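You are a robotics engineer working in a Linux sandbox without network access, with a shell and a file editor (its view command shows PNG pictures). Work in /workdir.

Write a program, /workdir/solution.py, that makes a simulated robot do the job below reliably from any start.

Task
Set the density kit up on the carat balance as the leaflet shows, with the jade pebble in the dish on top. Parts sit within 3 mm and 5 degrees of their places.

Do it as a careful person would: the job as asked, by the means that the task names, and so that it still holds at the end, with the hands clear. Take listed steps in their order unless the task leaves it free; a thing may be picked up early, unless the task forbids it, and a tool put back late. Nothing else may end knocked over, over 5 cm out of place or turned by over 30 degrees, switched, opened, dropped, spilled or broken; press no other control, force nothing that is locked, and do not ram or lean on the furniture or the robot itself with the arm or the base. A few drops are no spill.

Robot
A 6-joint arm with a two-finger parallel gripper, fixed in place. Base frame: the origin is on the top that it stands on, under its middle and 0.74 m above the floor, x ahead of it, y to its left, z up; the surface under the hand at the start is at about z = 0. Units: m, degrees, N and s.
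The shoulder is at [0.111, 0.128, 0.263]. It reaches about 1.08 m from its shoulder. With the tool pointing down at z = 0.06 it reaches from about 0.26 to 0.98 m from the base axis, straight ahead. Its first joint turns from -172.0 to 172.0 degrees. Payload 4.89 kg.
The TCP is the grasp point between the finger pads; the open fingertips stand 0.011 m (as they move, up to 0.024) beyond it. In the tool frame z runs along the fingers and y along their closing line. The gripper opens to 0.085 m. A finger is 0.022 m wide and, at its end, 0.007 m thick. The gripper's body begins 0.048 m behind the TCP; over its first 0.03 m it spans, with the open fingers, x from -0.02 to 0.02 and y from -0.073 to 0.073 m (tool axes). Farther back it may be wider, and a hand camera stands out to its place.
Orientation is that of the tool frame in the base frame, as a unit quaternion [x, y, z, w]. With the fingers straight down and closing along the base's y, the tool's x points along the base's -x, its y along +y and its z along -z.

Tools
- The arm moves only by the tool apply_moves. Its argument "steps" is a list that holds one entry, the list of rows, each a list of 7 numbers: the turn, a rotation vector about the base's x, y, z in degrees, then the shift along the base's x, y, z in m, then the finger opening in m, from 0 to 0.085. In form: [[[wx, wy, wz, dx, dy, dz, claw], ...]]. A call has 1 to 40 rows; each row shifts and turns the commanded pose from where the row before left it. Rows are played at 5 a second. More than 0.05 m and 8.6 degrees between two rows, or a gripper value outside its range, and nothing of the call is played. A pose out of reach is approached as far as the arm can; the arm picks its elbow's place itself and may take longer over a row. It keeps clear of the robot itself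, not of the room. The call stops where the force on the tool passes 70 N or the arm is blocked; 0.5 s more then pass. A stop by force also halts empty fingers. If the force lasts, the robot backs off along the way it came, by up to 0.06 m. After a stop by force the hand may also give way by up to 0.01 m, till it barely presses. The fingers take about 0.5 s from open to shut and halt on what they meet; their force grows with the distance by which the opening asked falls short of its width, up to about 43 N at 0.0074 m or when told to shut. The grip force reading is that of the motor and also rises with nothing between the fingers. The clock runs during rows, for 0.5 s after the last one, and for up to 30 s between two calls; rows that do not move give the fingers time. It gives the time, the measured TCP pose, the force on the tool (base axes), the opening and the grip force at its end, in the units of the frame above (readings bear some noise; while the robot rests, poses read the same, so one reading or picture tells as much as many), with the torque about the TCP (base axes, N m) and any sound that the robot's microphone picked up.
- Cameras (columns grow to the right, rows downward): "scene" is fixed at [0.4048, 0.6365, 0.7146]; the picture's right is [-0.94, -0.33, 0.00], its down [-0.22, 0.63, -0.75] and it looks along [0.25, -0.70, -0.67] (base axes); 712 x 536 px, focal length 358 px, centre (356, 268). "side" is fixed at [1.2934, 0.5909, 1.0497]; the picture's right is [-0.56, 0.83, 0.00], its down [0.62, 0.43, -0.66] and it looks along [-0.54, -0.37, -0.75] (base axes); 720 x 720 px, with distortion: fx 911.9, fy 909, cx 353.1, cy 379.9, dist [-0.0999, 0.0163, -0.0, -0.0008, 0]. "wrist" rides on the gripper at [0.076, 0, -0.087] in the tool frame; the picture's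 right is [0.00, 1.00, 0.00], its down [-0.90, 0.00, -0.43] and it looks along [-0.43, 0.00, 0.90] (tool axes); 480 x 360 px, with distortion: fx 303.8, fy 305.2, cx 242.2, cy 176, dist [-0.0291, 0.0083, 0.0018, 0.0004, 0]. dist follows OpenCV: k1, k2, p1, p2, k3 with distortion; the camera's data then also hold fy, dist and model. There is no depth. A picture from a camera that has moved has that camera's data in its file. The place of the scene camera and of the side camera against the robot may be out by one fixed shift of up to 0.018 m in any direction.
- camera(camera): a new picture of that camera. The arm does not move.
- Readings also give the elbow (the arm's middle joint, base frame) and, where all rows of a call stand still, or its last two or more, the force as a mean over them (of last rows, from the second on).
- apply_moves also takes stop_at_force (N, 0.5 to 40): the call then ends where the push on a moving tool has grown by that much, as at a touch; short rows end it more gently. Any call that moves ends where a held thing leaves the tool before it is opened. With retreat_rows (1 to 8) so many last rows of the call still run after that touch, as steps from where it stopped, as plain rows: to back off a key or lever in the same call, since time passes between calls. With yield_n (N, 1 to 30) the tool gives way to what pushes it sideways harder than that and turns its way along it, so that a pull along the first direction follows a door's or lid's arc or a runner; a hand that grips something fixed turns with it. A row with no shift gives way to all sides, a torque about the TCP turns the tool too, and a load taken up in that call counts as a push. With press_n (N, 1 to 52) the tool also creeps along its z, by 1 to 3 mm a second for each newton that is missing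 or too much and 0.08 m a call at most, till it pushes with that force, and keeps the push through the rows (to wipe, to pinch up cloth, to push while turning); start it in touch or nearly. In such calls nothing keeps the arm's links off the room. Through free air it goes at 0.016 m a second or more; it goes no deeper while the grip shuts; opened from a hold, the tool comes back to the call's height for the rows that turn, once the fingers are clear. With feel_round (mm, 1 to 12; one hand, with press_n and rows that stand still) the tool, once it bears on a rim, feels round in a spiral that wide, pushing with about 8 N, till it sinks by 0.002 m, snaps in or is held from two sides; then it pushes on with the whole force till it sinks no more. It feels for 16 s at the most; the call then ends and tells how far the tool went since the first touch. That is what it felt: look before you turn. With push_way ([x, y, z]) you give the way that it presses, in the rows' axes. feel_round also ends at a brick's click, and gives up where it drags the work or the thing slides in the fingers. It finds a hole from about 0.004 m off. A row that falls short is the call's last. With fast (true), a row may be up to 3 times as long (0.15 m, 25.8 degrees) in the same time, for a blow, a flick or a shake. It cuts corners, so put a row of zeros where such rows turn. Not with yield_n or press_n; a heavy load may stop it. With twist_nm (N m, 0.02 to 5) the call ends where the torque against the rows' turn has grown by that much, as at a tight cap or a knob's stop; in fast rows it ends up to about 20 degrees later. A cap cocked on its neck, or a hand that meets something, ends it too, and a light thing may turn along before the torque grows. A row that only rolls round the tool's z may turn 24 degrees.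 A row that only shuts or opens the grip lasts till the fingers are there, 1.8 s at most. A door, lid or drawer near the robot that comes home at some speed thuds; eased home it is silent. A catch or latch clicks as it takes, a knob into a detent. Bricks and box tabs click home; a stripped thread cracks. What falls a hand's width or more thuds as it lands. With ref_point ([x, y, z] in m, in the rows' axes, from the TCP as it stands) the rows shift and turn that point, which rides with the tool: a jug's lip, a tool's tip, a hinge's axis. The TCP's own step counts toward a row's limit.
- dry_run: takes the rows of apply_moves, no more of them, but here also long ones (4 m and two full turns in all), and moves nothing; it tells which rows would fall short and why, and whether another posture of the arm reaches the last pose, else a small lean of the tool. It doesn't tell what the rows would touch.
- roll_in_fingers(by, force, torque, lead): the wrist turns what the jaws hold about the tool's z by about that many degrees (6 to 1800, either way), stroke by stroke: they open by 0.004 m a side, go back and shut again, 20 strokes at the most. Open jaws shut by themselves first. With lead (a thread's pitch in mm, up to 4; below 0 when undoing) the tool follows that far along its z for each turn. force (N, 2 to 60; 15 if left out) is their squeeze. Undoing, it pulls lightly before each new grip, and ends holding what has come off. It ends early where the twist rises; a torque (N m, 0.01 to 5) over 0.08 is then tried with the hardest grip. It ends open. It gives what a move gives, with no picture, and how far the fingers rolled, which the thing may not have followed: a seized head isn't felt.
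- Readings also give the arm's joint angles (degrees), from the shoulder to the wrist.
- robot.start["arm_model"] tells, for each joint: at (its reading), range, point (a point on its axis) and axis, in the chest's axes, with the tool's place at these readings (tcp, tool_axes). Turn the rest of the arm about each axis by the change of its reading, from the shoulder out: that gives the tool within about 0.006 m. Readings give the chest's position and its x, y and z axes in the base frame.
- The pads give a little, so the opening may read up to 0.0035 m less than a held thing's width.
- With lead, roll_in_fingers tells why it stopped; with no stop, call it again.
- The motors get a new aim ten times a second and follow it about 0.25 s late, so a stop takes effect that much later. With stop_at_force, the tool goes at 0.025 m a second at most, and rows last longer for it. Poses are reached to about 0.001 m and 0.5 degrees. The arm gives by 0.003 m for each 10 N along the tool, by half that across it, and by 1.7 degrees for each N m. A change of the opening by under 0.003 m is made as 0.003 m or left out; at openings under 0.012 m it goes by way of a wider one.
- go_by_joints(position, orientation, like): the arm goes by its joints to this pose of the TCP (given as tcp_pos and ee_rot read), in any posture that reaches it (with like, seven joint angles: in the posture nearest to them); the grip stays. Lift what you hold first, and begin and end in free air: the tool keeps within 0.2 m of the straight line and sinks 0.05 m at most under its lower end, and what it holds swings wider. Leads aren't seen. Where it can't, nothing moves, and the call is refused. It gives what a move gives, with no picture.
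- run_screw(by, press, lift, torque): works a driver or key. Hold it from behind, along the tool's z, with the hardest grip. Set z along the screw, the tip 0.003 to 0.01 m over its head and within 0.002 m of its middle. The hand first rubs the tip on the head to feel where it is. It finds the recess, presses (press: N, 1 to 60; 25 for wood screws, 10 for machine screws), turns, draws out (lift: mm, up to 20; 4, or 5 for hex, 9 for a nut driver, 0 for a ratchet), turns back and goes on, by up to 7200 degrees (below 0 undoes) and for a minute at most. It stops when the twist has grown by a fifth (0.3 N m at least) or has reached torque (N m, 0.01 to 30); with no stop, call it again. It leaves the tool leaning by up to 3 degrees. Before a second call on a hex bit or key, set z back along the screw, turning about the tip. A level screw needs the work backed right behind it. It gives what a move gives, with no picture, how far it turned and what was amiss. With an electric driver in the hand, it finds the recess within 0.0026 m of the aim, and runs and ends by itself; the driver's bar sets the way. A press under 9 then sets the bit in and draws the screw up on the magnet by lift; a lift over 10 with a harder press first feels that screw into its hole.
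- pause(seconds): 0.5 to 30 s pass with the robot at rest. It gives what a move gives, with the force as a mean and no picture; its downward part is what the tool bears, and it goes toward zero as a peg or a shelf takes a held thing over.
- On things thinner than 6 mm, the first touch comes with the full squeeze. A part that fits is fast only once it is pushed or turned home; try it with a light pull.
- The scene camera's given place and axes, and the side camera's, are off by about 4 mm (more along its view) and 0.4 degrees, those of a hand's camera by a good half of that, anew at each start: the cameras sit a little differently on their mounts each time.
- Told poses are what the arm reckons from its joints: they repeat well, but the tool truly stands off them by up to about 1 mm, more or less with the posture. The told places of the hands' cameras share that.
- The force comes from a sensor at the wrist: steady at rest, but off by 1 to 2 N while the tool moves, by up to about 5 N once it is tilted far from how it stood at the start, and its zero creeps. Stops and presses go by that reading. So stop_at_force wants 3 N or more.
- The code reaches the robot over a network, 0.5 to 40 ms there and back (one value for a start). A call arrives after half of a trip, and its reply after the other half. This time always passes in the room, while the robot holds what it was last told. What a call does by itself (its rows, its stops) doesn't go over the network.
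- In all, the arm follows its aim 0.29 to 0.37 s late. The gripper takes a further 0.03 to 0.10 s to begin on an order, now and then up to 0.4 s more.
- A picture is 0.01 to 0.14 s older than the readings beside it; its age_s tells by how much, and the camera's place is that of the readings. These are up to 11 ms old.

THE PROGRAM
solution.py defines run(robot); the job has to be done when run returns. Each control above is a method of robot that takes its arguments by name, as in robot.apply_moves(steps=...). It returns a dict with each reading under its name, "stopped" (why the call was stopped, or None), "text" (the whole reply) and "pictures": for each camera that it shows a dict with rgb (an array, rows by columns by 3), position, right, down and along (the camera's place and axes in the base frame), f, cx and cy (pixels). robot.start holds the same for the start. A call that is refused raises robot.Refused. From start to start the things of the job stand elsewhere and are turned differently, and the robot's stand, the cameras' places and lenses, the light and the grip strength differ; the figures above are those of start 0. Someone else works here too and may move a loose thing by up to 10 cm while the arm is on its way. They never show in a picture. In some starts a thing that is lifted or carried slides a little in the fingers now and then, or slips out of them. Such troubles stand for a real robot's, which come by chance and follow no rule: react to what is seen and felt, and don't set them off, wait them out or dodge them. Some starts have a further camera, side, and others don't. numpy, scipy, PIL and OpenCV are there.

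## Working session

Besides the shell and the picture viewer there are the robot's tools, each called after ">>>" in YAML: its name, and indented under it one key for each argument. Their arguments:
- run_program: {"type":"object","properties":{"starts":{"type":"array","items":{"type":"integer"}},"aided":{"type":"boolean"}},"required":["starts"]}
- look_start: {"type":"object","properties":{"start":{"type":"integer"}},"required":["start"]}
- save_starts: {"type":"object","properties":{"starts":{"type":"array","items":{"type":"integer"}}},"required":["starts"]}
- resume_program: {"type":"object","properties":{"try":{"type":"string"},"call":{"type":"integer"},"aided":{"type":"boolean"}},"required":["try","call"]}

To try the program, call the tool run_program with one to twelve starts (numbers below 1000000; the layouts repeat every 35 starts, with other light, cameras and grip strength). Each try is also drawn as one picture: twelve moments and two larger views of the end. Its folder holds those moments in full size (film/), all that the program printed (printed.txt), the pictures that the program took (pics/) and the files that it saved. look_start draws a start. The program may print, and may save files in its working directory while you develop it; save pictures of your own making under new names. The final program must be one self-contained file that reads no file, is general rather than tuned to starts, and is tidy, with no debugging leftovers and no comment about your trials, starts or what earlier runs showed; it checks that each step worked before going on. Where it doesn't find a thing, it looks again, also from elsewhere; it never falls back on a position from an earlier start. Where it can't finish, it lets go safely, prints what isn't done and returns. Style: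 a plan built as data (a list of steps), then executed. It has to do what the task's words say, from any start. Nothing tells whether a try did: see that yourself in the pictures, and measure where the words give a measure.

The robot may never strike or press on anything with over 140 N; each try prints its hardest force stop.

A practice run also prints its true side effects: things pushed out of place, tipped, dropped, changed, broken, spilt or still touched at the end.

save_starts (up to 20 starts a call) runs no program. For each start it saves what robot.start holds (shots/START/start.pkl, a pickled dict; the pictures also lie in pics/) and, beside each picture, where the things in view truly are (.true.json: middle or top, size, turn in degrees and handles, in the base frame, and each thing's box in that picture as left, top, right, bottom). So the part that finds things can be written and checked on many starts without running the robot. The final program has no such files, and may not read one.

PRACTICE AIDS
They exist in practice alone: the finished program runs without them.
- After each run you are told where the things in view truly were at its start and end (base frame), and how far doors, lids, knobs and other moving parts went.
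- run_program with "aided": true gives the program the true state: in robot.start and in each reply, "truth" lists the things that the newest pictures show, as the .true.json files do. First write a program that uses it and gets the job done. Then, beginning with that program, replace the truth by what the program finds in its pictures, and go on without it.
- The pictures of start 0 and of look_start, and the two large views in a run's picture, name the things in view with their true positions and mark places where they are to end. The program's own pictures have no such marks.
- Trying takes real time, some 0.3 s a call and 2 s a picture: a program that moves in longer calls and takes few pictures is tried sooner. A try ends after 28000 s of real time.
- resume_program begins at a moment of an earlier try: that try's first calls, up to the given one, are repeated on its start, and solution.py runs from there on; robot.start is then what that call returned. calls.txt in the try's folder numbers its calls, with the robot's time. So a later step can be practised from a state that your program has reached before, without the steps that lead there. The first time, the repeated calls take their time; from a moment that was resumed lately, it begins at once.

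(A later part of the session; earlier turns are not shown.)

```bash
cd /workdir && cat src/a_geom.py src/b_shape.py src/b_things.py
```

```text
"""Sets the density kit up on the carat balance, as its leaflet shows.

Every part is found by fitting the edges of a small 3D model to pictures of the
hand camera. Grips and paths are picked against the same models, and each part
is measured in the fingers before it is seated and on the balance afterwards.
"""
import collections
import contextlib
import copy
import dataclasses
import functools
import heapq
import itertools
from dataclasses import dataclass

import cv2
import numpy as np
from scipy import ndimage
from scipy.spatial.transform import Rotation

PI = np.pi
DEG = PI / 180
MM = 0.001
UP = np.array([0.0, 0.0, 1.0])


class Trouble(Exception):
    """A step did not work out and may be tried again; the message says what was seen or felt."""


class Unable(Exception):
    """The job can't be finished."""


# ---------------------------------------------------------------- poses

def pose(position=(0, 0, 0), turn=(0, 0, 0)):
    """A 4x4 pose from a position and a rotation vector."""
    T = np.eye(4)
    T[:3, :3] = cv2.Rodrigues(np.array(turn, float))[0]
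    T[:3, 3] = position
    return T


def flat(x=0.0, y=0.0, z=0.0, yaw=0.0):
    return pose((x, y, z), (0, 0, yaw))


def inverse(T):
    out = np.eye(4)
    out[:3, :3] = T[:3, :3].T
    out[:3, 3] = -T[:3, :3].T @ T[:3, 3]
    return out


def carry(T, points):
    return np.asarray(points, float) @ T[:3, :3].T + T[:3, 3]


def shifted(T, shift):
    out = T.copy()
    out[:3, 3] += shift
    return out


def rotvec(R):
    return Rotation.from_matrix(R[:3, :3]).as_rotvec()


def yaw_of(T):
    return np.arctan2(T[1, 0], T[0, 0])


def tilt_of(T):
    return np.arccos(np.clip(T[2, 2], -1, 1))


def wrap(angle):
    return (angle + PI) % (2 * PI) - PI


def unit(v):
    return v / np.maximum(np.linalg.norm(v, axis=-1, keepdims=True), 1e-12)


def advanced(T, shift, turn):
    """The pose shifted, and turned about its own origin."""
    out = pose(turn=turn) @ T
    out[:3, 3] = T[:3, 3] + shift
    return out


def between(A, B, share):
    return advanced(A, share * (B - A)[:3, 3], share * rotvec(B[:3, :3] @ A[:3, :3].T))


TOOL_DOWN = np.diag([-1.0, 1.0, -1.0, 1.0])


def tool_pose(position, yaw, pitch=0.0, roll=0.0):
    """The tool pointing down, turned by yaw; a pitch below 0 swings the fingers away from the camera."""
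    return flat(*position, yaw) @ pose(turn=(0, pitch, 0)) @ pose(turn=(roll, 0, 0)) @ TOOL_DOWN


# ---------------------------------------------------------------- shapes

def box(x, y, z, frame=np.eye(4)):
    """A solid box from its three ranges: (pose, half sizes, is round)."""
    spans = np.array([x, y, z], float)
    return frame @ pose(spans.mean(1)), np.abs(spans[:, 1] - spans[:, 0]) / 2, False


def rod(x, y, z, radius):
    """A solid upright cylinder."""
    return pose((x, y, np.mean(z))), np.array([radius, radius, abs(z[1] - z[0]) / 2]), True


def wall(radii, z, count=24):
    """A round wall made of boxes."""
    return [box(radii, span(PI * radii[1] / count), z, flat(yaw=a)) for a in np.arange(count) * 2 * PI / count]


def span(half, middle=0.0):
    return middle - half, middle + half


class Solids:
    """Boxes and cylinders packed for distance and line-of-sight tests."""

    def __init__(self, solids):
        self.count = len(solids)
        self.axes = np.array([s[0][:3, :3] for s in solids]).reshape(-1, 3, 3)
        self.centre = np.array([s[0][:3, 3] for s in solids]).reshape(-1, 3)
        self.half = np.array([s[1] for s in solids]).reshape(-1, 3)
        self.round = np.array([s[2] for s in solids], bool)

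    def _local(self, points):
        every = points @ self.axes.transpose(1, 0, 2).reshape(3, -1)
        return every.reshape(len(points), -1, 3) - np.einsum('kij,ki->kj', self.axes, self.centre)

    def distance(self, points):
        if not self.count or not len(points):
            return np.full(len(points), 1.0)
        local = self._local(points)
        q = np.abs(local) - self.half
        q[:, self.round, 0] = np.hypot(local[:, self.round, 0], local[:, self.round, 1]) - self.half[self.round, 0]
        q[:, self.round, 1] = -1.0
        outside = np.maximum(q, 0)
        return (np.sqrt(np.einsum('nki,nki->nk', outside, outside)) + np.minimum(q.max(2), 0)).min(1)

    def gaps(self, balls):
        """For each of several sets of balls, the least gap to the solids."""
        return (self.distance(balls[..., :3].reshape(-1, 3)).reshape(balls.shape[:2]) - balls[..., 3]).min(1)

    def hide(self, eye, points, shrink=0.3 * MM):
        """Which points have a solid between them and the eye."""
        if not self.count or not len(points):
            return np.zeros(len(points), bool)
        start = self._local(eye[None])
        way = self._local(points) - start
        way[np.abs(way) < 1e-9] = 1e-9
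        half = self.half - shrink
        one, two = (-half - start) / way, (half - start) / way
        enter, leave = np.minimum(one, two).max(2), np.maximum(one, two).min(2)
        a = (way[..., :2] ** 2).sum(2)
        b = (way[..., :2] * start[..., :2]).sum(2)
        root = b * b - a * ((start[..., :2] ** 2).sum(2) - half[:, 0] ** 2)
        reach = np.sqrt(np.maximum(root, 0))
        enter = np.where(self.round, np.maximum(enter, (-b - reach) / a), enter)
        leave = np.where(self.round, np.minimum(leave, (-b + reach) / a), leave)
        return ((enter < leave) & (enter < 1) & (leave > 0)).any(1)


def placed(solids, T):
    return [(T @ S, half, is_round) for S, half, is_round in solids]


def balls_in(solids):
    """Balls (x, y, z, radius) that fill the solids."""
    balls = []
    for S, half, is_round in solids:
        radius = min(half.min(), 0.01)
        step = max(1.3 * radius, 0.008)
        ticks = [np.linspace(radius - h, h - radius, 1 + int(np.ceil(2 * (h - radius) / step))) for h in half]
        if is_round:
            rim = half[0] - radius
            turns = np.linspace(0, 2 * PI, max(1, int(np.ceil(2 * PI * rim / step))), endpoint=False)
            grid = [(rim * np.cos(a), rim * np.sin(a), z) for a in turns for z in ticks[2]]
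        else:
            grid = list(itertools.product(*ticks))
        balls.append(np.c_[carry(S, grid), np.full(len(grid), radius)])
    return np.vstack(balls)


def moved_balls(balls, T):
    return np.c_[carry(T, balls[:, :3]), balls[:, 3]]


def stroke(start, end, step=0.003):
    """Points and tangents along a straight edge."""
    start, end = np.array(start, float), np.array(end, float)
    count = max(1, round(np.linalg.norm(end - start) / step + 0.01))
    shares = (np.arange(count)[:, None] + 0.5) / count
    return np.c_[start + shares * (end - start), np.tile(unit(end - start), (count, 1))]


def loop(corners, step=0.003):
    return np.vstack([stroke(a, b, step) for a, b in zip(corners, corners[1:] + corners[:1])])


def oblong(x, y, z, step=0.003):
    return loop([(x[0], y[0], z), (x[1], y[0], z), (x[1], y[1], z), (x[0], y[1], z)], step)


def uprights(x, y, z, step=0.003):
    return np.vstack([stroke((a, b, z[0]), (a, b, z[1]), step) for a in x for b in y])


def ring(x, y, z, radius, count=48):
    a = (np.arange(count) + 0.5) * 2 * PI / count
    return np.c_[x + radius * np.cos(a), y + radius * np.sin(a), z + 0 * a, -np.sin(a), np.cos(a), 0 * a]


def tube(x, y, z, radius, count=4):
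    """Rows (x, y, z, radius) along an upright round wall, whose outline depends on the eye."""
    shares = (np.arange(count) + 0.5) / count
    radius = np.broadcast_to(radius, 2)
    return np.c_[np.tile((x, y), (count, 1)), np.interp(shares, (0, 1), z), np.interp(shares, (0, 1), radius)]


class Shape:
    """A thing in its own frame: solids to keep clear of, and the edges that a camera sees of it.

    marks are the edges to search for from afar, undersides the further ones when it is upside down.
    period is the turn after which it looks the same, 0 if round; colour is the hue that it shows at the points skin.
    topples are the turns that lay it down on the table, tips those from which it rocks upright by itself.
    shell stands in for the solids of a hollow thing where it matters that something can lie inside.
    """

    def __init__(self, solids, edges, marks, tubes=(), opaque=None, period=PI, colour=None, skin=(),
                 undersides=(), topples=(), tips=(), shell=None):
        self.solids, self.shell, self.period = solids, shell or solids, period
        self.marks, self.all_marks = np.vstack(marks), np.vstack([*marks, *undersides])
        self.blockers = solids if opaque is None else opaque
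        self.opaque, self.body = Solids(self.blockers), Solids(solids)
        self.balls = balls_in(solids)
        self.edges = np.vstack(edges)
        self.tubes = np.vstack([np.zeros((0, 4)), *tubes])
        self.colour, self.skin = colour, np.reshape(skin, (-1, 3))
        self.middle = (self.balls[:, :3].min(0) + self.balls[:, :3].max(0)) / 2
        self.lies = [np.eye(4)] + [self.laid(pose(turn=np.multiply(turn, DEG))) for turn in topples]
        self.tips = [self.laid(pose(turn=np.multiply(turn, DEG))) for turn in tips]

    def laid(self, T):
        """The pose, turned as T is, in which the thing touches the table with its middle over the origin."""
        return shifted(T, -np.r_[carry(T, self.middle)[:2], carry(T, self.edges[:, :3])[:, 2].min()])

    def gap(self, balls):
        """The least distance from these balls, given in the thing's frame."""
        return self.body.gaps(balls[None])[0]

    def outline(self, eye):
        """Edge points and their tangents, for an eye in the thing's frame."""
        axis, radius = self.tubes[:, :3], self.tubes[:, 3:]
        toward = (eye - axis) * (1, 1, 0)
        ratio = np.minimum(radius / np.maximum(np.linalg.norm(toward, axis=1, keepdims=True), 1e-6), 1)
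        toward = unit(toward)
        sides = [axis + radius * (ratio * toward + s * np.sqrt(1 - ratio ** 2) * np.cross(UP, toward)) for s in (1, -1)]
        return np.vstack([self.edges[:, :3], *sides]), np.vstack([self.edges[:, 3:], np.tile(UP, (2 * len(axis), 1))])


PLATE_TOP, PAN_TOP, POST_TOP, DECK_TOP, BAR_UNDER, BAR_TOP, DISH_FLOOR = 0.062, 0.066, 0.13, 0.0305, 0.088, 0.098, 0.013
PEBBLE_RADII = np.array([0.0135, 0.011])
TABLE_MIDDLE, TABLE_HALF = np.array([0, -0.085]), np.array([0.7, 0.35])
CLUTTER = -0.23
SIDES = (1, -1)


def balance_shape():
    """Origin under the pan's middle; x runs along the pan's two pins and y toward the display."""
    def panel(x, shares, step):
        y, z = np.interp(shares, (0, 1), (0.0962, 0.1491)), np.interp(shares, (0, 1), (0.058, 0.0296))
        return loop([(-x, y[0], z[0]), (x, y[0], z[0]), (x, y[1], z[1]), (-x, y[1], z[1])], step)

    slope = pose((0, 0.09, PLATE_TOP), (-28.2 * DEG, 0, 0))
    solids = [box(span(0.092), span(0.09), (0, PLATE_TOP)), box(span(0.092), (0.09, 0.155), (0, 0.027)),
              box(span(0.092), (0, 0.073), (-0.028, -0.0005), slope), rod(0, 0, (PLATE_TOP, PAN_TOP), 0.026)]
    solids += [rod(s * 0.016, 0, (PAN_TOP, 0.079), 0.004) for s in SIDES]
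    edges = [ring(0, 0, PAN_TOP, 0.0258), oblong(span(0.0847), span(0.0818), PLATE_TOP, 0.008),
             panel(0.084, (0, 1), 0.008), panel(0.047, (0.12, 0.564), 0.008)]
    edges += [ring(s * 0.016, 0, 0.079, 0.0028, 12) for s in SIDES]
    marks = [panel(0.084, (0, 1), 0.012), panel(0.047, (0.12, 0.564), 0.012),
             loop([(-0.091, 0.09, 0.058), (-0.091, -0.089, 0.058), (0.091, -0.089, 0.058), (0.091, 0.09, 0.058)], 0.02)[:27]]
    walls = []
    for y in (0.047, -0.047):
        edges += [oblong(span(a), span(b, y), z) for a, b in ((0.0339, 0.008), (0.0296, 0.0035)) for z in (PLATE_TOP, 0.068)]
        marks += [oblong(span(0.033), span(0.007, y), 0.065, 0.008)]
        walls += [box(span(0.0339), (y + s * 0.0035, y + s * 0.008), (PLATE_TOP, 0.068)) for s in SIDES]
        walls += [box((s * 0.0296, s * 0.0339), span(0.008, y), (PLATE_TOP, 0.068)) for s in SIDES]
    tubes = [tube(s * 0.016, 0, (PAN_TOP, 0.078), 0.004) for s in SIDES]
    return Shape(solids, edges, marks, tubes, solids + walls, 2 * PI)


def frame_shape():
    """A bar along x with two holes, and at each end a post with a pin on top."""
    x, y = span(0.0578), span(0.013)
    solids = [box(x, y, (0, 0.01))]
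    edges = [oblong(x, y, 0.01), oblong(x, y, 0)]
    marks = [oblong(x, y, 0.01, 0.006)]
    for s in SIDES:
        x, y = span(0.0039, s * 0.0538), span(0.0067)
        solids += [box(x, y, (0.01, POST_TOP)), rod(s * 0.0538, 0, (POST_TOP, 0.144), 0.003)]
        edges += [uprights(x, y, (0.01, POST_TOP), 0.005), oblong(x, y, POST_TOP, 0.002), ring(s * 0.016, 0, 0.01, 0.0043, 16)]
        marks += [uprights((s * 0.0538,), span(0.004), (0.02, 0.14), 0.012)]
    tubes = [tube(s * 0.0538, 0, (POST_TOP, 0.142), 0.0029, 5) for s in SIDES]
    return Shape(solids, edges, marks, tubes, topples=[(93, 0, 0), (0, 90, 0)])


def bridge_shape():
    """A deck along y on two thin legs, with a ring on top."""
    x, y = span(0.0288), span(0.0497)
    solids = [box(x, y, (0.0223, DECK_TOP))] + [box(x, (s * 0.0443, s * 0.0497), (0, 0.024)) for s in SIDES]
    edges = [oblong(x, y, DECK_TOP)] + [ring(0, 0, z, r) for z, r in (
        (0.0303, 0.0261), (0.034, 0.0261), (0.0351, 0.0272), (0.0351, 0.029), (DECK_TOP, 0.029))]
    for s in SIDES:
        leg = (s * 0.0443, s * 0.0497)
        edges += [uprights(x, leg, (0, 0.0223)), oblong(x, leg, 0), stroke((s * x[1], -0.044, 0.0223), (s * x[1], 0.044, 0.0223))]
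    marks = [oblong(x, y, DECK_TOP, 0.006), ring(0, 0, 0.033, 0.0275, 24)]
    feet = [oblong(x, (s * 0.0443, s * 0.0497), 0, 0.006) for s in SIDES] + [uprights(x, span(0.047), (0, 0.024), 0.006)]
    skin = [(a, b, 0.028) for a in (-0.018, 0.018) for b in (-0.038, 0, 0.038)]
    return Shape(solids + [rod(0, 0, (DECK_TOP, 0.036), 0.029)], edges, marks, opaque=solids + wall((0.0264, 0.0286), (0.029, 0.034)),
                 colour=(-0.085, 0.15), skin=skin, undersides=feet, topples=[(180, 0, 0), (90, 0, 0), (0, 90, 0)], tips=[(0, 35, 0)])


def cup_shape():
    edges = [ring(0, 0, 0.0695, 0.0259, 64), ring(0, 0, 0.0003, 0.0248)]
    marks = [ring(0, 0, 0.0695, 0.0255, 40), ring(0, 0, 0, 0.0248, 40)]
    return Shape([rod(0, 0, (0, 0.07), 0.026)], edges, marks, [tube(0, 0, (0, 0.0695), (0.0248, 0.0254), 20)],
                 [rod(0, 0, (0, 0.02), 0.0248)], 0, undersides=[uprights(span(0.0254), (0,), (0, 0.07), 0.002)],
                 topples=[(89.5, 0, 0)], shell=wall((0.0245, 0.0255), (0, 0.07), 12) + [rod(0, 0, (0, 0.003), 0.025)])


def hanger_shape():
    """A bar along x with a pin on top, and below it a basket on two wires."""
    x, y = span(0.0616), span(0.009)
    opaque = [box(x, y, (BAR_UNDER + 0.0003, BAR_TOP)), rod(0, 0, (BAR_TOP, 0.106), 0.003), rod(0, 0, (0.0003, 0.0083), 0.0153)]
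    wires = [box(span(half), span(0.0015), z) for half, z in (
        (0.016, (0, 0.033)), (0.012, (0.033, 0.039)), (0.008, (0.039, 0.046)), (0.003, (0.046, BAR_UNDER)))]
    edges = [oblong(x, y, BAR_UNDER + 0.0003), oblong(x, y, BAR_TOP - 0.0002), uprights(x, y, (BAR_UNDER, BAR_TOP), 0.002),
             ring(0, 0, 0.0083, 0.016, 32), ring(0, 0, 0.0003, 0.0153, 32), ring(0, 0, 0.0083, 0.0139, 32)]
    tubes = [tube(0, 0, (BAR_TOP, 0.105), 0.003), tube(0, 0, (0.002, 0.0083), 0.016, 3)]
    for s in SIDES:
        edges += [ring(s * 0.0538, 0, BAR_TOP - 0.0002, 0.0035, 16)]
        edges += [stroke((s * 0.0021 + off, 0, 0.0504), (s * 0.0152 + off, 0, 0.0297), 0.005) for off in span(0.001)]
        tubes += [tube(s * 0.0021, 0, (0.052, BAR_UNDER), 0.0008, 5), tube(s * 0.0152, 0, (0.009, 0.028), 0.0008)]
    marks = [oblong(x, y, z, 0.012) for z in (BAR_UNDER, BAR_TOP)] + [ring(0, 0, 0.004, 0.016, 16)]
    marks += [stroke((0, 0, 0.05), (0, 0, BAR_UNDER), 0.005), uprights(span(0.015), (0,), (0.01, 0.032), 0.005)]
    return Shape(opaque + wires, edges, marks, tubes, opaque, colour=(0.25, -0.075),
                 skin=[(a * s, 0, 0.093) for a in (0.015, 0.03, 0.043) for s in SIDES], topples=[(94.5, 0, 0), (0, 62, 0)])


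def dish_shape():
    """A shallow tray on a boss with a socket."""
    boss = rod(0, 0, (0, 0.0091), 0.013)
    solids = [rod(0, 0, (DISH_FLOOR, 0.0213), 0.023), rod(0, 0, (0.009, DISH_FLOOR), 0.017), boss]
    opaque = [boss, rod(0, 0, (0.0091, 0.0128), 0.0165), rod(0, 0, (0.0118, 0.0128), 0.0205)]
    opaque += wall((0.0205, 0.0226), (0.0132, 0.0213))
    edges = [ring(0, 0, z, r, count) for z, r, count in (
        (0.0212, 0.0229, 64), (0.0212, 0.0209, 32), (0.0131, 0.0229, 32), (0.0132, 0.0198, 16),
        (0, 0.013, 32), (0.0092, 0.013, 24), (0, 0.0044, 12))]
    tubes = [tube(0, 0, (0.0131, 0.0213), 0.0229), tube(0, 0, (0, 0.009), 0.013)]
    return Shape(solids, edges, [ring(0, 0, 0.02, 0.022, 40)], tubes, opaque, 0,
                 undersides=[ring(0, 0, 0, 0.013, 30), ring(0, 0, 0.013, 0.0229, 40)],
                 topples=[(180, 0, 0), (53, 0, 0)], tips=[(75, 0, 0)])


def pebble_shape():
    outline = [ring(0, 0, 0.008, 0.011, 16)]
    return Shape([rod(0, 0, (0, 0.017), 0.012)], outline, outline, period=0, colour=(-0.12, -0.095), skin=[(0, 0, 0.009)])


def rest_shape():
    x, y = span(0.0594), span(0.0345)
    solids = [box(x, y, (0, 0.012))] + [box(span(0.005, s * 0.04), span(0.016), (0.012, 0.111)) for s in SIDES]
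    edges = [oblong(x, y, 0.012, 0.005)] + [uprights(span(0.0046, s * 0.04), span(0.0156), (0.012, 0.11), 0.012) for s in SIDES]
    return Shape(solids, edges, edges, colour=(0.1, -0.1), skin=[(a, b, 0.008) for a in (-0.05, 0, 0.05) for b in span(0.025)])


def leaflet_shape():
    """Origin in the middle of the card's foot; the card leans back toward -y."""
    lean = pose((0, 0, 0.003), (30.2 * DEG, 0, 0))
    corners = carry(lean, [(-0.2105, 0, 0), (0.2105, 0, 0), (0.2105, 0, 0.303), (-0.2105, 0, 0.303)])
    card = box(span(0.2105), (-0.004, -0.0005), (0, 0.303), lean)
    solids = [card, box(span(0.2105), (-0.03, -0.0005), (0.02, 0.303), lean), box(span(0.2105), (-0.195, -0.06), (0, 0.1))]
    return Shape(solids, [loop(list(corners), 0.01)], [loop(list(corners), 0.02)], opaque=[card], period=2 * PI)


BALANCE, LEAFLET, REST = 'balance', 'leaflet', 'hanger rest'
FRAME, BRIDGE, CUP, HANGER, DISH, PEBBLE = 'frame', 'bridge', 'cup', 'hanger', 'dish', 'pebble'
SHAPES = {BALANCE: balance_shape(), LEAFLET: leaflet_shape(), REST: rest_shape(), FRAME: frame_shape(),
          BRIDGE: bridge_shape(), CUP: cup_shape(), HANGER: hanger_shape(), DISH: dish_shape(), PEBBLE: pebble_shape()}
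```

```bash
cd /workdir && cat src/c_arm.py src/f_rig.py
```

```text
# ---------------------------------------------------------------- the arm and the hand

OPEN = 0.085
PLATE, COLUMN = box((-0.13, 0.151), (-0.217, 0.135), (0.068, 0.098)), rod(-0.079, -0.172, (0.1, 1.5), 0.03)
STAND = [PLATE, COLUMN, rod(0, 0, (0, 0.07), 0.115), rod(0.06, 0, (0.1, 0.34), 0.07)]
OPEN_HAND = np.array([(0.083, 0, -0.102, 0.03), (-0.04, 0, -0.105, 0.025), (0, 0, -0.15, 0.042)]
                     + [(0, s * 0.055, z, 0.024) for s in SIDES for z in (-0.01, -0.05, -0.09)])


def fingertip(opening):
    """How far the fingertips stand beyond the TCP at this opening."""
    return np.sqrt(0.057 ** 2 - (opening / 2 - 0.005) ** 2) - 0.0322


@functools.lru_cache(maxsize=64)
def hand_balls(opening):
    """Balls (x, y, z, radius) that cover the fingers, the gripper and its camera, in the tool frame."""
    half, tip = opening / 2, fingertip(opening)
    knuckle = np.array([half + 0.007, tip - 0.043])
    elbow = np.array([half + 0.024, tip - 0.05])
    crank = np.array([np.interp(opening, [0, 0.02, 0.058, OPEN], [0.054, 0.058, 0.065, 0.067]),
                      np.interp(opening, [0, 0.02, 0.058, OPEN], [-0.066, -0.072, -0.083, -0.092])])
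    side = [(x, half + 0.0035, tip - back, 0.0035) for x in (-0.008, 0, 0.008) for back in (0.003, 0.009)]
    side += [(x, half + 0.007, tip - back, 0.007) for x in (-0.005, 0.005) for back in (0.014, 0.024, 0.034)]
    for share in np.linspace(0, 1, 6):
        side += [(x, *(knuckle + share * ((0.0127, -0.083) - knuckle)), 0.008) for x in (-0.012, 0, 0.012)]
    for share in np.linspace(0, 1, 5):
        side += [(x, *(elbow + share * (crank - elbow)), 0.008) for x in (-0.008, 0.008)]
    side += [(0, 0.01, -0.069, 0.021), (0, 0.023, -0.087, 0.022), (0.012, 0.01, -0.095, 0.022),
             (-0.012, 0.01, -0.095, 0.022)]
    side += [(-0.048, 0.009, z, 0.012) for z in (-0.093, -0.105, -0.118)]
    middle = [(0, 0, z, 0.041) for z in np.arange(-0.125, -0.25, -0.024)]
    middle += [(0.083, 0, -0.102, 0.027), (0.05, 0, -0.125, 0.014), (-0.042, 0, -0.185, 0.01)]
    return np.array(side + [(x, -y, z, r) for x, y, z, r in side] + middle)


def balls_at(Ts, balls):
    """The tool's balls at each of a stack of tool poses."""
    centres = np.einsum('nij,bj->nbi', Ts[:, :3, :3], balls[:, :3]) + Ts[:, None, :3, 3]
    return np.dstack([centres, np.tile(balls[:, 3], (len(Ts), 1))])


def least_gap(these, those):
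    """For each pose, the least gap between its two sets of balls."""
    distance = np.linalg.norm(these[:, :, None, :3] - those[:, None, :, :3], axis=3)
    return (distance - these[:, :, None, 3] - those[:, None, :, 3]).min((1, 2))


class Arm:
    """Closed-form kinematics of the six-joint arm, elbow up, with sizes from the robot's own model."""

    def __init__(self, start):
        model = start['arm_model']
        point = np.array(model['point']) + start['chest position']
        axis = np.array(model['axis'])
        self.hub, self.body, self.stand = point[0], Solids([PLATE, COLUMN]), Solids(STAND)
        self.limits = np.array(model['range'])[[0, 1, 3, 4, 5, 6]] * DEG
        self.limits += np.array([4, 4, 0, 6, 0, 6])[:, None] * DEG * (1, -1)
        self.limits[2] = 12 * DEG, self.limits[2, 1] - 4 * DEG
        self.limits[4] = 25 * DEG, 142 * DEG
        self.offset = (point[5] - self.hub) @ axis[1]
        self.upper = np.linalg.norm(np.cross(point[3] - point[1], axis[1]))
        self.fore = np.linalg.norm(np.cross(point[4] - point[3], axis[1]))
        self.neck = (point[5] - point[6]) @ axis[5]
        self.tool = (np.array(model['tcp']) + start['chest position'] - point[5]) @ axis[6]

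    def wrist(self, T):
        return T[..., :3, 3] - self.tool * T[..., :3, 2]

    def solve(self, Ts):
        """For a stack of tool poses: joint angles, whether each is in range, and balls along the links and the shoulder.

        In range also means that the arm keeps clear of itself and of its stand.
        """
        x, z = Ts[:, :3, 0], Ts[:, :3, 2]
        wrist = self.wrist(Ts) - self.hub
        radius = np.hypot(wrist[:, 0], wrist[:, 1])
        swing = wrap(np.arctan2(wrist[:, 1], wrist[:, 0]) - np.arcsin(np.clip(self.offset / radius, -1, 1)))
        ahead = np.c_[np.cos(swing), np.sin(swing), 0 * swing]
        left = np.cross(UP, ahead)
        back = unit(np.cross(left, z))
        neck = wrist + self.neck * back
        out, up = (neck * ahead).sum(1), neck[:, 2]
        cosine = (out ** 2 + up ** 2 - self.upper ** 2 - self.fore ** 2) / (2 * self.upper * self.fore)
        bend = np.arccos(np.clip(cosine, -1, 1))
        lean = np.arctan2(out, up) - np.arctan2(self.fore * np.sin(bend), self.upper + self.fore * np.cos(bend))
        pitch = np.arctan2(back[:, 2], -(back * ahead).sum(1))
        roll = np.arctan2((np.cross(back, x) * z).sum(1), (back * x).sum(1))
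        joints = np.c_[swing, lean, bend, lean + bend - pitch, np.arccos(np.clip((left * z).sum(1), -1, 1)), roll]
        fine = ((joints > self.limits[:, 0]) & (joints < self.limits[:, 1])).all(1) & (radius > self.offset + 0.03)
        elbow = self.upper * (np.sin(lean)[:, None] * ahead + np.cos(lean)[:, None] * UP)
        hinge = neck - self.offset * left
        links = [(elbow + s * (hinge - elbow), 0.05) for s in np.linspace(0, 1, 9)]
        links += [(hinge + s * left, 0.048) for s in (-0.02, 0.04, 0.09, 0.13)]
        links += [(neck + s * back, 0.046) for s in (0.02, -0.035, -0.07)] + [(wrist - 0.02 * z, 0.046)]
        links += [(s * elbow + self.offset * left, 0.065) for s in (0.4, 0.6, 0.8, 1.0)]
        balls = np.stack([np.c_[p + self.hub, np.full(len(Ts), r)] for p, r in links], 1)
        shoulder = np.stack([np.c_[s * elbow + self.offset * left + self.hub, np.full(len(Ts), 0.075)]
                             for s in (0, 0.15, 0.3, 0.45, 0.6)], 1)
        fine &= (least_gap(balls_at(Ts, OPEN_HAND), balls[:, :10]) > 0.03) & (least_gap(balls[:, 13:17], shoulder) > 0.015)
        fine &= (self.body.gaps(balls[:, 1:17]) > 0.005) & (self.body.gaps(balls[:, [0, 17, 18, 19, 20]]) > 0.024)
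        return joints, fine, balls, shoulder

    def clearance(self, Ts, balls, solids, excused=False):
        """The least gap at each tool pose between the arm with these tool balls and the solids.

        It is -1 where the pose is out of range, unless that is excused there.
        """
        Ts = np.asarray(Ts)
        _, fine, links, shoulder = self.solve(Ts)
        gaps = np.full(len(Ts), -1.0)
        for part in np.array_split(np.flatnonzero(fine | excused), 1 + len(Ts) // 40):
            if not len(part):
                continue
            tool = balls_at(Ts[part], balls)
            gaps[part] = np.min([solids.gaps(tool), solids.gaps(links[part]) - 0.005, self.stand.gaps(tool),
                                 least_gap(tool, shoulder[part]) - 0.012, least_gap(tool, links[part, 5:9])], 0)
        return gaps

    def _polar(self, T):
        """A tool pose as the wrist's radius, bearing and height, the tool's heading, and its lean."""
        wrist = self.wrist(T) - self.hub
        joints = self.solve(T[None])[0][0]
        axis = np.cross(-UP, T[:3, 2])
        lean = unit(axis) * np.arccos(np.clip(-T[2, 2], -1, 1))
        heading = yaw_of(pose(turn=-lean) @ T @ TOOL_DOWN)
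        heading = joints[0] - joints[5] + wrap(heading - joints[0] + joints[5])
        bearing = joints[0] + wrap(np.arctan2(wrist[1], wrist[0]) - joints[0])
        return np.r_[np.hypot(*wrist[:2]), bearing, wrist[2], heading, flat(yaw=-heading)[:3, :3] @ lean]

    def turned(self, A, B, shares):
        """The tool's orientations so far along the way from A to B, the way round that the wrist allows."""
        a, b = self._polar(A), self._polar(B)
        return np.array([self._from_polar(a + share * (b - a)) for share in shares])[:, :3, :3]

    def _from_polar(self, state):
        radius, bearing, height, heading = state[:4]
        T = flat(yaw=heading) @ pose(turn=state[4:]) @ TOOL_DOWN
        T[:3, 3] = self.hub + (radius * np.cos(bearing), radius * np.sin(bearing), height) + self.tool * T[:3, 2]
        return T

    def drawn_in(self, T, radius, rise):
        """The tool pose higher up and, on the same bearing, no farther out than this radius."""
        state = self._polar(T)
        state[0], state[2] = min(state[0], radius), state[2] + rise
        return self._from_polar(state)

    def route(self, A, B, height, inner=0.0):
        """Poses from A up to the wrist height given, round the base, and down to B."""
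        a, b = self._polar(A), self._polar(B)
        corners = [a]
        for end in (a, b):
            corner = end.copy()
            corner[2] = max(end[2], height - self.hub[2])
            longest = np.sqrt(max((self.upper + self.fore - 0.02) ** 2 - (corner[2] + 0.03) ** 2, 0.01)) + self.neck
            if corner[2] > end[2]:
                corner[0] = min(max(end[0], inner), longest)
            corners.append(corner)
        corners.append(b)
        path = [A]
        for one, two in zip(corners, corners[1:]):
            change = np.abs(two - one)
            count = int(np.ceil(max((change[0] + change[2] + change[1] * max(one[0], two[0])) / 0.02,
                                    (change[3] + change[4:].sum()) / (6 * DEG))))
            path += [self._from_polar(one + (two - one) * (i + 1) / count) for i in range(count)]
        return path


def line(A, B, step=0.008, turn=4 * DEG):
    """Poses along the straight way from A to B, both included."""
    shift, swing = B[:3, 3] - A[:3, 3], rotvec(B[:3, :3] @ A[:3, :3].T)
    count = int(np.ceil(max(np.linalg.norm(shift) / step, np.linalg.norm(swing) / turn, 1)))
    return [advanced(A, shift * i / count, swing * i / count) for i in range(count + 1)]


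def timed(path, speed):
    """The path resampled to one pose a row, easing in and out; speed is in metres a row."""
    steps = [max(np.linalg.norm(B[:3, 3] - A[:3, 3]) / speed,
                 np.linalg.norm(rotvec(B[:3, :3] @ A[:3, :3].T)) / (8 * DEG), 1e-6) for A, B in zip(path, path[1:])]
    along = np.r_[0, np.cumsum(steps)]
    count = int(np.ceil(along[-1])) + 3
    pace = np.minimum(np.minimum(np.arange(count) + 1, count - np.arange(count)), 3.0)
    index = np.interp(along[-1] * np.cumsum(pace) / pace.sum(), along, np.arange(len(path)))
    whole = np.minimum(index.astype(int), len(path) - 2)
    return [between(path[i], path[i + 1], at - i) for i, at in zip(whole, index)]


# ---------------------------------------------------------------- moving and looking

TABLE = box(span(2), span(2), (-0.1, 0))
TRAVEL, CARRY, NEAR, CREEP = 0.04, 0.022, 0.005, 0.0006
MARGIN = 0.022


def told_pose(reply):
    return pose(reply['tcp_pos'], Rotation.from_quat(reply['ee_rot']).as_rotvec())


def apart(A, B):
    """The distance and the angle between two poses."""
    return np.linalg.norm(A[:3, 3] - B[:3, 3]), np.linalg.norm(rotvec(A[:3, :3] @ B[:3, :3].T))


def heights(balls, T):
    """The lowest and the highest point of the balls at pose T."""
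    z = carry(T, balls[:, :3])[:, 2]
    return (z - balls[:, 3]).min(), (z + balls[:, 3]).max()


class Rig:
    """The robot, with what it knows of the things round it. Speeds are in metres a row."""

    def __init__(self, robot):
        self.robot, self.arm = robot, Arm(robot.start)
        self.tool, self.width, self.claw = told_pose(robot.start), robot.start['gripper_width'], OPEN
        self.told_mount = inverse(self.tool) @ camera_pose(robot.start['pictures']['wrist'])
        self.mount = self.told_mount.copy()
        self.room, self.unseen, self.places, self.seated = [], [], {}, []
        self.held, self.in_hand, self.stopped, self.balked = None, np.eye(4), None, []

    def things(self, without=(), kind='solids'):
        return [solid for name, T in self.places.items() if name not in without for solid in placed(getattr(SHAPES[name], kind), T)]

    def solids(self, without=()):
        return self.room + self.unseen + self.things(without)

    def roof(self):
        """The height of the tallest loose thing. The hand travels above it, as such things may get moved."""
        loose = {FRAME, REST} - {self.held, *self.seated}
        return max(heights(SHAPES[name].balls, np.eye(4))[1] for name in loose)

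    def obstacles(self):
        return Solids([box(span(2), span(2), (-0.1, self.roof()))] + self.solids())

    def blockers(self, without=()):
        load = placed(SHAPES[self.held].blockers, self.tool @ self.in_hand) if self.held not in (None, *without) else []
        return Solids(STAND + load + self.things(without, 'blockers'))

    def balls(self):
        hand = hand_balls(np.clip(self.width, 0, OPEN))
        return np.vstack([hand, moved_balls(SHAPES[self.held].balls, self.in_hand)]) if self.held else hand

    def rows(self, chain):
        return [[*rotvec(B[:3, :3] @ A[:3, :3].T) / DEG, *(B[:3, 3] - A[:3, 3]), self.claw] for A, B in zip(chain, chain[1:])]

    def in_reach(self, path):
        """Whether the joints follow the path without a jump, and the robot's own dry run finds nothing in their way."""
        if np.abs(np.diff(self.arm.solve(np.array([self.tool, *path]))[0][:, [0, 5]], axis=0)).max() > 30 * DEG:
            return False
        chain = [self.tool] + list(path)[::-1 - len(path) // 38][::-1]
        with contextlib.suppress(self.robot.Refused):
            return 'would fall short' not in self.robot.dry_run(steps=[np.array(self.rows(chain)).tolist()])
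        return False

    def play(self, poses, rest=2, **options):
        """Sends one row a pose, then rows that stand still. True if nothing stopped them."""
        chain = [self.tool]
        for T in poses:
            chain += line(chain[-1], T, 0.048, 8.4 * DEG)[1:]
        rows = self.rows(chain) + [[0] * 6 + [self.claw]] * rest
        for part in np.array_split(np.array(rows, float), 1 + (len(rows) - 1) // 40):
            reply = self.robot.apply_moves(steps=[part.tolist()], **options)
            self.tool, self.width, self.stopped = told_pose(reply), reply['gripper_width'], reply['stopped']
            self.note('reply', part, reply)
            if self.stopped:
                return False
        return True

    def follow(self, path, speed, **options):
        if not self.play(timed(path, speed), **options):
            raise Trouble(f'the arm stopped on its way ({self.stopped})')
        if apart(self.tool, path[-1])[0] > 0.008:
            self.balked.append(path[-1])
            raise Trouble('the arm fell short of its aim')

    def move(self, B, speed=NEAR, **options):
        self.follow(line(self.tool, B), speed, **options)

    def settle(self, B, point=(0, 0, 0), tries=8):
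        """Brings the tool to B more closely than one move does; this point of the tool counts most."""
        for attempt in range(tries):
            error = carry(B, point) - carry(self.tool, point)
            turned = apart(self.tool, B)[1] > (0.3 + 0.1 * attempt) * DEG
            if np.linalg.norm(error * (1, 1, 0.3)) < (0.4 + 0.05 * attempt) * MM and not turned:
                break
            goal = B if turned else shifted(self.tool, error)
            self.play([between(self.tool, goal, share) for share in (0.5, 1)])

    def grip(self, opening):
        self.claw = float(np.clip(opening, 0, OPEN))
        self.play([], rest=5)

    def raised(self, T, rise):
        """The tool pose that much above T, or as far above it as the arm reaches."""
        column = np.array([shifted(T, UP * h) for h in np.linspace(0, max(rise, 0), 20)])
        return column[np.logical_and.accumulate(self.arm.solve(column[1:])[1]).sum()]

    def overhead(self, T, rise=0.0):
        """The tool pose from which to travel: above T by this rise at least, and clear of the roof."""
        return self.raised(T, max(rise, self.roof() + MARGIN + 0.002 - heights(self.balls(), T)[0]))

    def ascend(self, B):
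        if B[2, 3] > self.tool[2, 3] + 0.003:
            self.move(B, CARRY / 2 if self.held else CARRY)

    def way(self, B):
        """The lowest path to B that keeps the margin from the obstacles, or failing that half of it; else None.

        Near the two ends, it need not be clearer than they are, and it may lead out of a cramped posture.
        """
        A, balls, solids = self.tool, self.balls(), self.obstacles()
        ends = self.arm.clearance([A, B], balls, solids, excused=True)
        lowest = min(self.arm.wrist(A)[2], self.arm.wrist(B)[2])
        for share, inner, height in itertools.product((1.0, 0.5), (0.0, 0.4), [None, *np.arange(lowest, 0.85, 0.02)]):
            path = np.array(line(A, B) if height is None else self.arm.route(A, B, height, inner))
            from_ends = [np.linalg.norm((path - end)[:, :2, 3], axis=1) for end in (A, B)]
            wanted = np.min([min(gap - MM, share * gap) + 0.15 * far for gap, far in zip(ends, from_ends)], 0)
            wanted = np.minimum(wanted, share * MARGIN)
            fine = self.arm.solve(path)[1]
            leaving = ~np.logical_or.accumulate(fine) & (np.linalg.norm((path - A)[:, :3, 3], axis=1) < 0.15)
            if len(path) > 1 and fine[-1] and (fine | leaving).all() and all(
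                    (self.arm.clearance(path[first::4], balls, solids, excused=True) >= wanted[first::4]).all()
                    for first in (2, 0, 1, 3) if first < len(path)) and self.in_reach(path):
                return path
        return None

    def travel(self, B):
        """Takes the tool to B over everything in between. False if there is no free way."""
        self.ascend(self.overhead(self.tool))
        path = self.way(B)
        if path is not None:
            self.follow(path, CARRY if self.held else TRAVEL)
        return path is not None

    def go(self, B):
        if not self.travel(B):
            self.balked.append(B)
            raise Trouble('no free way was found for the arm')

    def look(self):
        picture = self.robot.camera(camera='wrist')['pictures']['wrist']
        self.tool[:3, :3] = (camera_pose(picture) @ inverse(self.told_mount))[:3, :3]
        view = View(picture, self.tool.copy(), self.mount, np.clip(self.width, 0, OPEN))
        view.cover(self.arm.solve(self.tool[None])[3][0])
        return view

    def look_round(self, points, distance, count, without=(), taken=()):
        """Views of the points from so many sides, clear of the things in between and unlike those taken."""
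        points = np.atleast_2d(points)
        target = points.mean(0)
        gaze = self.mount[:3, :3] @ unit(np.array([0, -0.08, 1]))
        poses = []
        for yaw, pitch, far in itertools.product(np.arange(12) * 30 * DEG, (0, 15 * DEG, -15 * DEG), (1, 1.25, 1.45, 1.7)):
            T = tool_pose((0, 0, 0), yaw, pitch)
            poses.append((shifted(T, target - T[:3, :3] @ (far * distance * gaze + self.mount[:3, 3])), far, pitch))
        stack = np.array([T for T, _, _ in poses])
        eyes = (stack @ self.mount)[:, :3, 3]
        blockers, rolls = self.blockers(without), self.arm.solve(stack)[0][:, 5]
        merit = np.array([-3 * blockers.hide(eye, points).mean() - 1.5 * (far - 1) - 0.5 * abs(pitch)
                          for eye, (_, far, pitch) in zip(eyes, poses)])
        merit[self.arm.clearance(stack, self.balls(), self.obstacles()) < 0.02] = -np.inf
        views = []
        while len(views) < count and np.isfinite(merit).any():
            unlike = [np.linalg.norm(unit(eyes - target) - unit(view.eye - target), axis=1) for view in (*taken, *views)]
            turn = np.abs(rolls - self.arm.solve(self.tool[None])[0][0, 5])
            best = np.argmax(merit - 0.15 * turn + 2 * np.min([np.full(len(eyes), 0.6), *unlike], 0))
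            merit[best] = -np.inf
            if self.travel(stack[best]):
                views.append(self.look())
        return views

    def note(self, *what):
        pass
```

```bash
cd /workdir && cat src/g_plan.py src/h_find.py
```

```text
# ---------------------------------------------------------------- the plan

@dataclass(frozen=True)
class Site:
    """A place where a part can be gripped, in its own frame.

    across is the heading of the closing line, bite how far the fingertips pass the point.
    """
    point: tuple
    across: float
    width: float
    bite: float
    cost: float = 0.0


@dataclass(frozen=True)
class Step:
    """Puts a part onto another, with its origin at this height on the other's axis.

    entry is how far above its seat the part meets its pins, slots or rim, and meets at what height of its own.
    squeeze is how far the jaws are told to close beyond its width, drop from how high it is let go.
    """
    words: str
    part: str
    onto: str
    height: float
    entry: float
    sites: list
    meets: float = 0.0
    squeeze: float = 0.008
    drop: float = 0.0006


def all_round(height, width, bite, cost=lambda across: 0.0):
    return [Site((0, 0, height), across, width, bite, cost(across)) for across in np.arange(12) * PI / 12]


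PLAN = [
    Step("the frame onto the pan's pins", FRAME, BALANCE, PAN_TOP, 0.013,
         [Site((s * 0.0538, 0, 0.112), 0, 0.0078, 0.014) for s in SIDES]
         + [Site((s * 0.0538, 0, z), 0, 0.0078, 0.004, 1 + 10 * z) for s in SIDES for z in (0.05, 0.08, 0.112)]
         + [Site((s * 0.0538, 0, 0.112), PI / 2, 0.0134, 0.014, 0.6) for s in SIDES]
         + [Site((s * 0.0538, 0, z), PI / 2, 0.0134, 0.008, 1 + 10 * z) for s in SIDES for z in (0.05, 0.08)]),
    Step('the bridge into the two slots', BRIDGE, BALANCE, PLATE_TOP, 0.006,
         [Site((0, s * 0.035, 0.026), 0, 0.0576, bite, cost) for s in SIDES for bite, cost in ((0.011, 0), (0.005, 1))]
         + [Site((x, s * 0.047, 0.01), PI / 2, 0.0054, 0.004, 3.0) for x in span(0.025) for s in SIDES]),
    Step("the cup into the bridge's ring", CUP, BRIDGE, 0.031, 0.005,
         all_round(0.057, 0.051, 0.013) + all_round(0.018, 0.05, 0.011, lambda across: 1.0), squeeze=0.003),
    Step("the hanger onto the frame's pins", HANGER, FRAME, 0.0426, 0.014,
         [Site((x, 0, 0.093), PI / 2, 0.018, 0.009, 20 * abs(x)) for x in (0, -0.02, 0.02, -0.036, 0.036, -0.052, 0.052)]
         + [Site((0, 0, z), 0, 0.006, 0.006, cost) for z, cost in ((0.068, 1.0), (0.059, 1.5))]
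         + [Site((0, 0, 0.0042), 0, 0.032, 0.004, 2.0)], meets=BAR_UNDER),
    Step("the dish onto the hanger's pin", DISH, HANGER, BAR_TOP, 0.008,
         all_round(0.017, 0.0458, 0.009) + all_round(0, 0.026, 0.006, lambda across: 0.5)),
    Step('the pebble into the dish', PEBBLE, DISH, DISH_FLOOR, 0.0,
         all_round(0.009, 0.024, 0.005, lambda across: abs(np.cos(across)))
         + all_round(0.009, 0.024, 0.0025, lambda across: 1 + abs(np.cos(across))), squeeze=0.012, drop=0.0066),
]


def level_of(step):
    """The height of the step's seat above the table."""
    return step.height + sum(level_of(below) for below in PLAN if below.part == step.onto)


@dataclass
class Grip:
    """The tool's pose on a part, in the part's frame, and the jaws' opening before and on it."""
    pose: np.ndarray
    width: float
    opening: float
    cost: float
    room_cost: float = None

    def hand(self):
        """Balls that cover the hand with the jaws open, and its fingers when they are on the part."""
        shut = hand_balls(self.width)
        return np.vstack([hand_balls(self.opening), shut[shut[:, 2] > -0.02]])


EASY = [(0.026, None), (0.012, None)]
TIGHT = [(0.008, aside) for aside in (-0.007, 0.0, 0.007)]


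def grips_on(step, T, manners):
    """The grips that the part's sites offer as it stands or lies at pose T.

    manners are pairs: how much wider than the part the jaws open, and how far they sit aside (None: as the lean asks).
    """
    pitches = np.arange(-60, 61, 15) * DEG
    for site, side, pitch, (room, aside) in itertools.product(step.sites, (0, PI), pitches, manners):
        closing = T[:3, :3] @ (np.cos(site.across + side), np.sin(site.across + side), 0)
        if abs(closing[2]) > 0.62:
            continue
        heading = np.arctan2(closing[1], closing[0]) - PI / 2
        tool = flat(*carry(T, site.point), heading) @ pose(turn=(np.arcsin(closing[2]), 0, 0)) @ tool_pose((0, 0, 0), 0, pitch)
        if aside is None:
            aside = max(0.011 - site.bite, 0) * np.clip(pitch / (30 * DEG), -1, 1)
        tool = tool @ pose((aside, 0, site.bite - fingertip(site.width)))
        hides_seat = carry(inverse(tool) @ T, SHAPES[step.part].middle)[0] > 0.025
        cost = site.cost + 0.4 * (room < 0.02) + 1.0 * hides_seat
        yield Grip(inverse(T) @ tool, site.width, min(site.width + room, OPEN), cost)


# ---------------------------------------------------------------- finding the things

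SEATED = np.array([0.003, 0.003, 0.003, 6 * DEG, 6 * DEG, 3 * DEG])
ASKED, AIMED, IN_DISH = (0.003, 0.003, 5 * DEG), (0.0024, 0.0024, 2.5 * DEG), (0.012, 0.005, PI)


def misfit(name, T, seat):
    """How far the part at T is from this seat, sideways, in height and in angle; turns that leave it alike don't count."""
    shape, error = SHAPES[name], inverse(seat) @ T
    shift = carry(error, shape.middle) - shape.middle
    turn = abs(wrap(yaw_of(error) * 2 * PI / shape.period)) * shape.period / (2 * PI) if shape.period else 0.0
    return np.hypot(*shift[:2]), abs(shift[2]), max(turn, tilt_of(error))


def slack_at(T):
    return RESTING if tilt_of(T) < 1.5 * DEG and abs(T[2, 3]) < 0.002 else LOOSE


class Finder(Rig):
    """Keeps track of where the things are. bench is the pose that the table's things are laid out from."""

    def __init__(self, robot):
        super().__init__(robot)
        self.bench, self.lost = np.eye(4), set()

    def solids(self, without=()):
        """While the tall leaflet isn't found, the strip of the table behind the balance is kept clear of."""
        strip = BALANCE in self.places and LEAFLET not in self.places
        return super().solids(without) + [box(span(2), (-0.41, -0.14), (0, 0.27), self.bench)] * strip

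    def find_balance(self):
        """Spots the balance in the fixed cameras, if need be with the arm out of their way. Returns hand-camera views of it."""
        pictures = {name: picture for name, picture in self.robot.start['pictures'].items() if name != 'wrist'}
        self.ascend(self.raised(self.tool, 0.33 - self.tool[2, 3]))
        self.unseen = [box(span(2), span(2), (0, 0.27))]
        home, tried = self.tool.copy(), []
        for attempt in range(5):
            spots = spot_balance([View(picture) for picture in pictures.values()])
            for score, T in [spot for spot in spots if all(apart(spot[1], old)[0] > 0.12 for old in tried)][:1]:
                if score > 0.33 or attempt >= 2:
                    tried.append(T)
                    views = self.look_round(carry(T, (0, 0.02, 0.05)), 0.42, 3)
                    if self.shows_balance(views, T):
                        return views
            self.travel(self.arm.drawn_in(home, 0.4 - 0.05 * (attempt % 2), 0.1 + 0.1 * (attempt % 2)))
            pictures = {name: self.robot.camera(camera=name)['pictures'][name] for name in pictures}
        raise Unable("the balance isn't to be seen")

    def shows_balance(self, views, T):
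        """Searches the views for the balance round pose T; if it is there, sets the hand camera's mount right on it."""
        shape = SHAPES[BALANCE]
        sweep = Sweep(views, flat(*T[:2, 3], 0, yaw_of(T)), span(0.28), span(0.28), 0.005)
        guesses = [guess for sector in np.arange(-45, 315, 1.5).reshape(4, -1) for guess in sweep.best(shape, 2, yaws=sector * DEG)]
        found = best_of(fit(shape, guess, views) for guess in guesses)
        if found.merit < 0.35:
            return False
        found = fit(shape, found.pose, views, reaches=(6, 6, 4, 3, 2, 1.5, 1.5), mount=self.mount)
        if found.merit < 0.5:
            self.mount[:] = self.told_mount
            return False
        self.bench = self.places[BALANCE] = found.pose
        self.room.append(box(span(2), (-1, -0.41), (0, 2), self.bench))
        return True

    def look_over_table(self, taken, spots=(-0.3, 0.3), depth=0.03, count=3):
        spots = sorted((carry(self.bench, (u, depth, 0.03)) for u in spots), key=lambda p: np.linalg.norm(p - self.tool[:3, 3]))
        return [view for spot in spots for view in self.look_round(spot, 0.42, count, taken=taken)]

    def table_sweep(self, views):
        return Sweep(views, self.bench, span(0.6), (-0.33, 0.28), 0.005)

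    def sight(self, name, sweeps, thorough=False):
        """Fits of a thing in the sweeps, the best first."""
        vague = [name, *self.lost]
        fits = search(name, sweeps, self.blockers(vague), Solids(STAND + self.things(vague, 'shell')), thorough)
        self.note('seek', name, best_of(fits))
        return fits

    def survey(self):
        """Finds every thing on the table from above, and sets the hand camera's mount right on the balance."""
        views = self.find_balance()
        self.unseen = [box(span(2), (-0.41, -0.05), (0, 0.27), self.bench), box(span(2), (-0.05, 0.3), (0, 0.16), self.bench)]
        views += self.look_over_table([])
        self.places[BALANCE] = fit(SHAPES[BALANCE], self.bench, views, reaches=(4, 3, 2, 1.5, 1.5), mount=self.mount).pose
        missing = [LEAFLET, REST, BRIDGE, HANGER, FRAME, PEBBLE, DISH, CUP]
        for depth in (0.15, -0.1, None):
            sweep = self.table_sweep(views)
            for name in missing:
                if (found := best_of(self.sight(name, [sweep]))).merit >= FOUND:
                    self.places[name] = found.pose
            missing = [name for name in missing if name not in self.places]
            if not missing or depth is None:
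                break
            views += self.look_over_table(views, (-0.35, 0, 0.35), depth, 2)
        self.unseen = []
        close = self.look_round(carry(self.bench, (0, 0, PAN_TOP)), 0.2, 4, [BALANCE])
        found = fit(SHAPES[BALANCE], self.places[BALANCE], close + views[:3], reaches=(6, 4, 3, 2, 1.5, 1.5, 1.5),
                    others=self.blockers([BALANCE]), mount=self.mount)
        self.note('calibrate', BALANCE, found)
        self.places[BALANCE] = found.pose
        self.refresh(views)

    def refresh(self, views, without=()):
        """Fits the loose things in these views anew, and marks those as lost that are no longer where they were."""
        for name, T in list(self.places.items()):
            if name in (BALANCE, *without, *self.seated):
                continue
            found = measure(name, T, views, slack_at(T), self.blockers([name]))
            if found.merit > 0.55 and found.seen > 1:
                self.places[name] = found.pose
            elif found.seen > 0.6 and found.support * min(1.0, found.tinted + 0.4) < 0.38:
                self.note('gone', name, found)
                self.lost.add(name)

    def look_at(self, name, count=2):
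        points = carry(self.places[name], SHAPES[name].marks[::5, :3])
        return self.look_round(points, 0.2 + 0.4 * np.ptp(points[:, 2]), count, [name])

    def examine(self, name):
        """Measures a thing from close by, and its neighbours with it. False if it isn't there.

        At the back of the table lie clear bags with stones in them, so more proof is asked for there.
        """
        T = self.places[name]
        views, others = self.look_at(name, 2 if slack_at(T) is RESTING else 4), self.blockers([name, *self.lost])
        found = measure(name, T, views, slack_at(T), others, reaches=(10, 6, 4, 3, 2, 1.5, 1.5))
        if found.merit < SURE and slack_at(T) is LOOSE and name != PEBBLE:
            found = best_of([found, grope(name, around(T, span(0.006), span(0.006), (-0.005, 0.002, 0.009)), views, LOOSE, others)])
        self.note('locate', name, found)
        among_clutter = name != LEAFLET and carry(inverse(self.bench) @ found.pose, SHAPES[name].middle)[1] < CLUTTER
        if found.merit < (SURE if among_clutter else FOUND):
            return False
        self.places[name] = found.pose
        self.refresh(views, [name])
        return True

    def sweeps_for(self, name):
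        """Takes pictures round the thing's last place, then all over the table, and gives sweeps of the table and the balance."""
        def top(views):
            return Sweep(views, self.places[BALANCE] @ flat(z=PLATE_TOP), span(0.15), span(0.15), 0.004)

        if name in self.places:
            centre = carry(self.places[name], SHAPES[name].middle) * (1, 1, 0)
            views = self.look_round(centre + 0.03 * UP, 0.38, 4, [name])
            self.refresh(views, [name])
            yield Sweep(views, shifted(self.bench, centre - self.bench[:3, 3]), span(0.26), span(0.26), 0.004), top(views)
        views = []
        for depth in (0.03, 0.15, -0.1):
            views += self.look_over_table(views, (-0.33, 0, 0.33), depth, 2)
            self.refresh(views, [name])
            yield self.table_sweep(views), top(views)

    def find_again(self, name):
        """Looks for a thing that isn't where it was, and checks what may be it from close by. False if it isn't found."""
        self.lost.discard(name)
        tried = []
        for count, sweeps in enumerate(self.sweeps_for(name), 1):
            for found in self.sight(name, sweeps, thorough=True):
                if found.merit > DOUBTFUL and len(tried) < 2 * count and all(misfit(name, found.pose, T)[0] > 0.008 for T in tried):
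                    tried.append(found.pose)
                    self.places[name] = found.pose
                    if found.merit >= FOUND if name == LEAFLET else self.examine(name):
                        return True
        self.places.pop(name, None)
        return False

    def locate(self, name):
        """Measures a part that isn't seated from close by, and finds the things again that have gone from their places."""
        if not (name in self.places and name not in self.lost and self.examine(name) or self.find_again(name)):
            raise Unable(f"the {name} isn't to be seen")
        for other in sorted(self.lost):
            self.find_again(other)

    def confirm(self, name):
        """Makes sure in a new picture that the part and its neighbours are still in their places. Returns its pose."""
        T, views = self.places[name], [self.look()]
        found = measure(name, T, views, slack_at(T) * (0.2, 0.2, 0.02, 0.1, 0.1, 0.2), self.blockers([name]))
        self.note('hover', name, found)
        if found.seen > 0.15 and (found.support < 0.42 or misfit(name, found.pose, T)[0] > 0.004):
            self.lost.add(name)
        self.refresh(views, [name])
        if self.lost:
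            raise Trouble(f"the {' and the '.join(sorted(self.lost))} can't be seen in the same place any more")
        return T if name == PEBBLE else found.pose

    def on_seat(self, step, T, limits=AIMED):
        """Whether the part at T is in its place over the pan's middle; for the pebble, whether it lies in the dish."""
        errors = misfit(step.part, T, self.places[BALANCE] @ flat(z=level_of(step)))
        return all(np.less(errors, IN_DISH if step.part == PEBBLE else limits))

    def is_seated(self, step, views, limits=AIMED):
        """Whether the views show the part on its seat; None if they show too little of it."""
        name = step.part
        found = measure(name, self.places[name], views, SEATED, self.blockers([name]), reaches=(10, 6, 4, 3, 3, 2, 2, 1.5, 1.5))
        self.note('seated', name, found, (misfit(name, found.pose, self.places[BALANCE] @ flat(z=level_of(step))) / np.array([MM, MM, DEG])).round(1))
        if dataclasses.replace(found, tinted=1.0).merit < FOUND:
            return None if found.seen < 0.3 else False
        self.places[name] = found.pose
        return self.on_seat(step, found.pose, limits)
```

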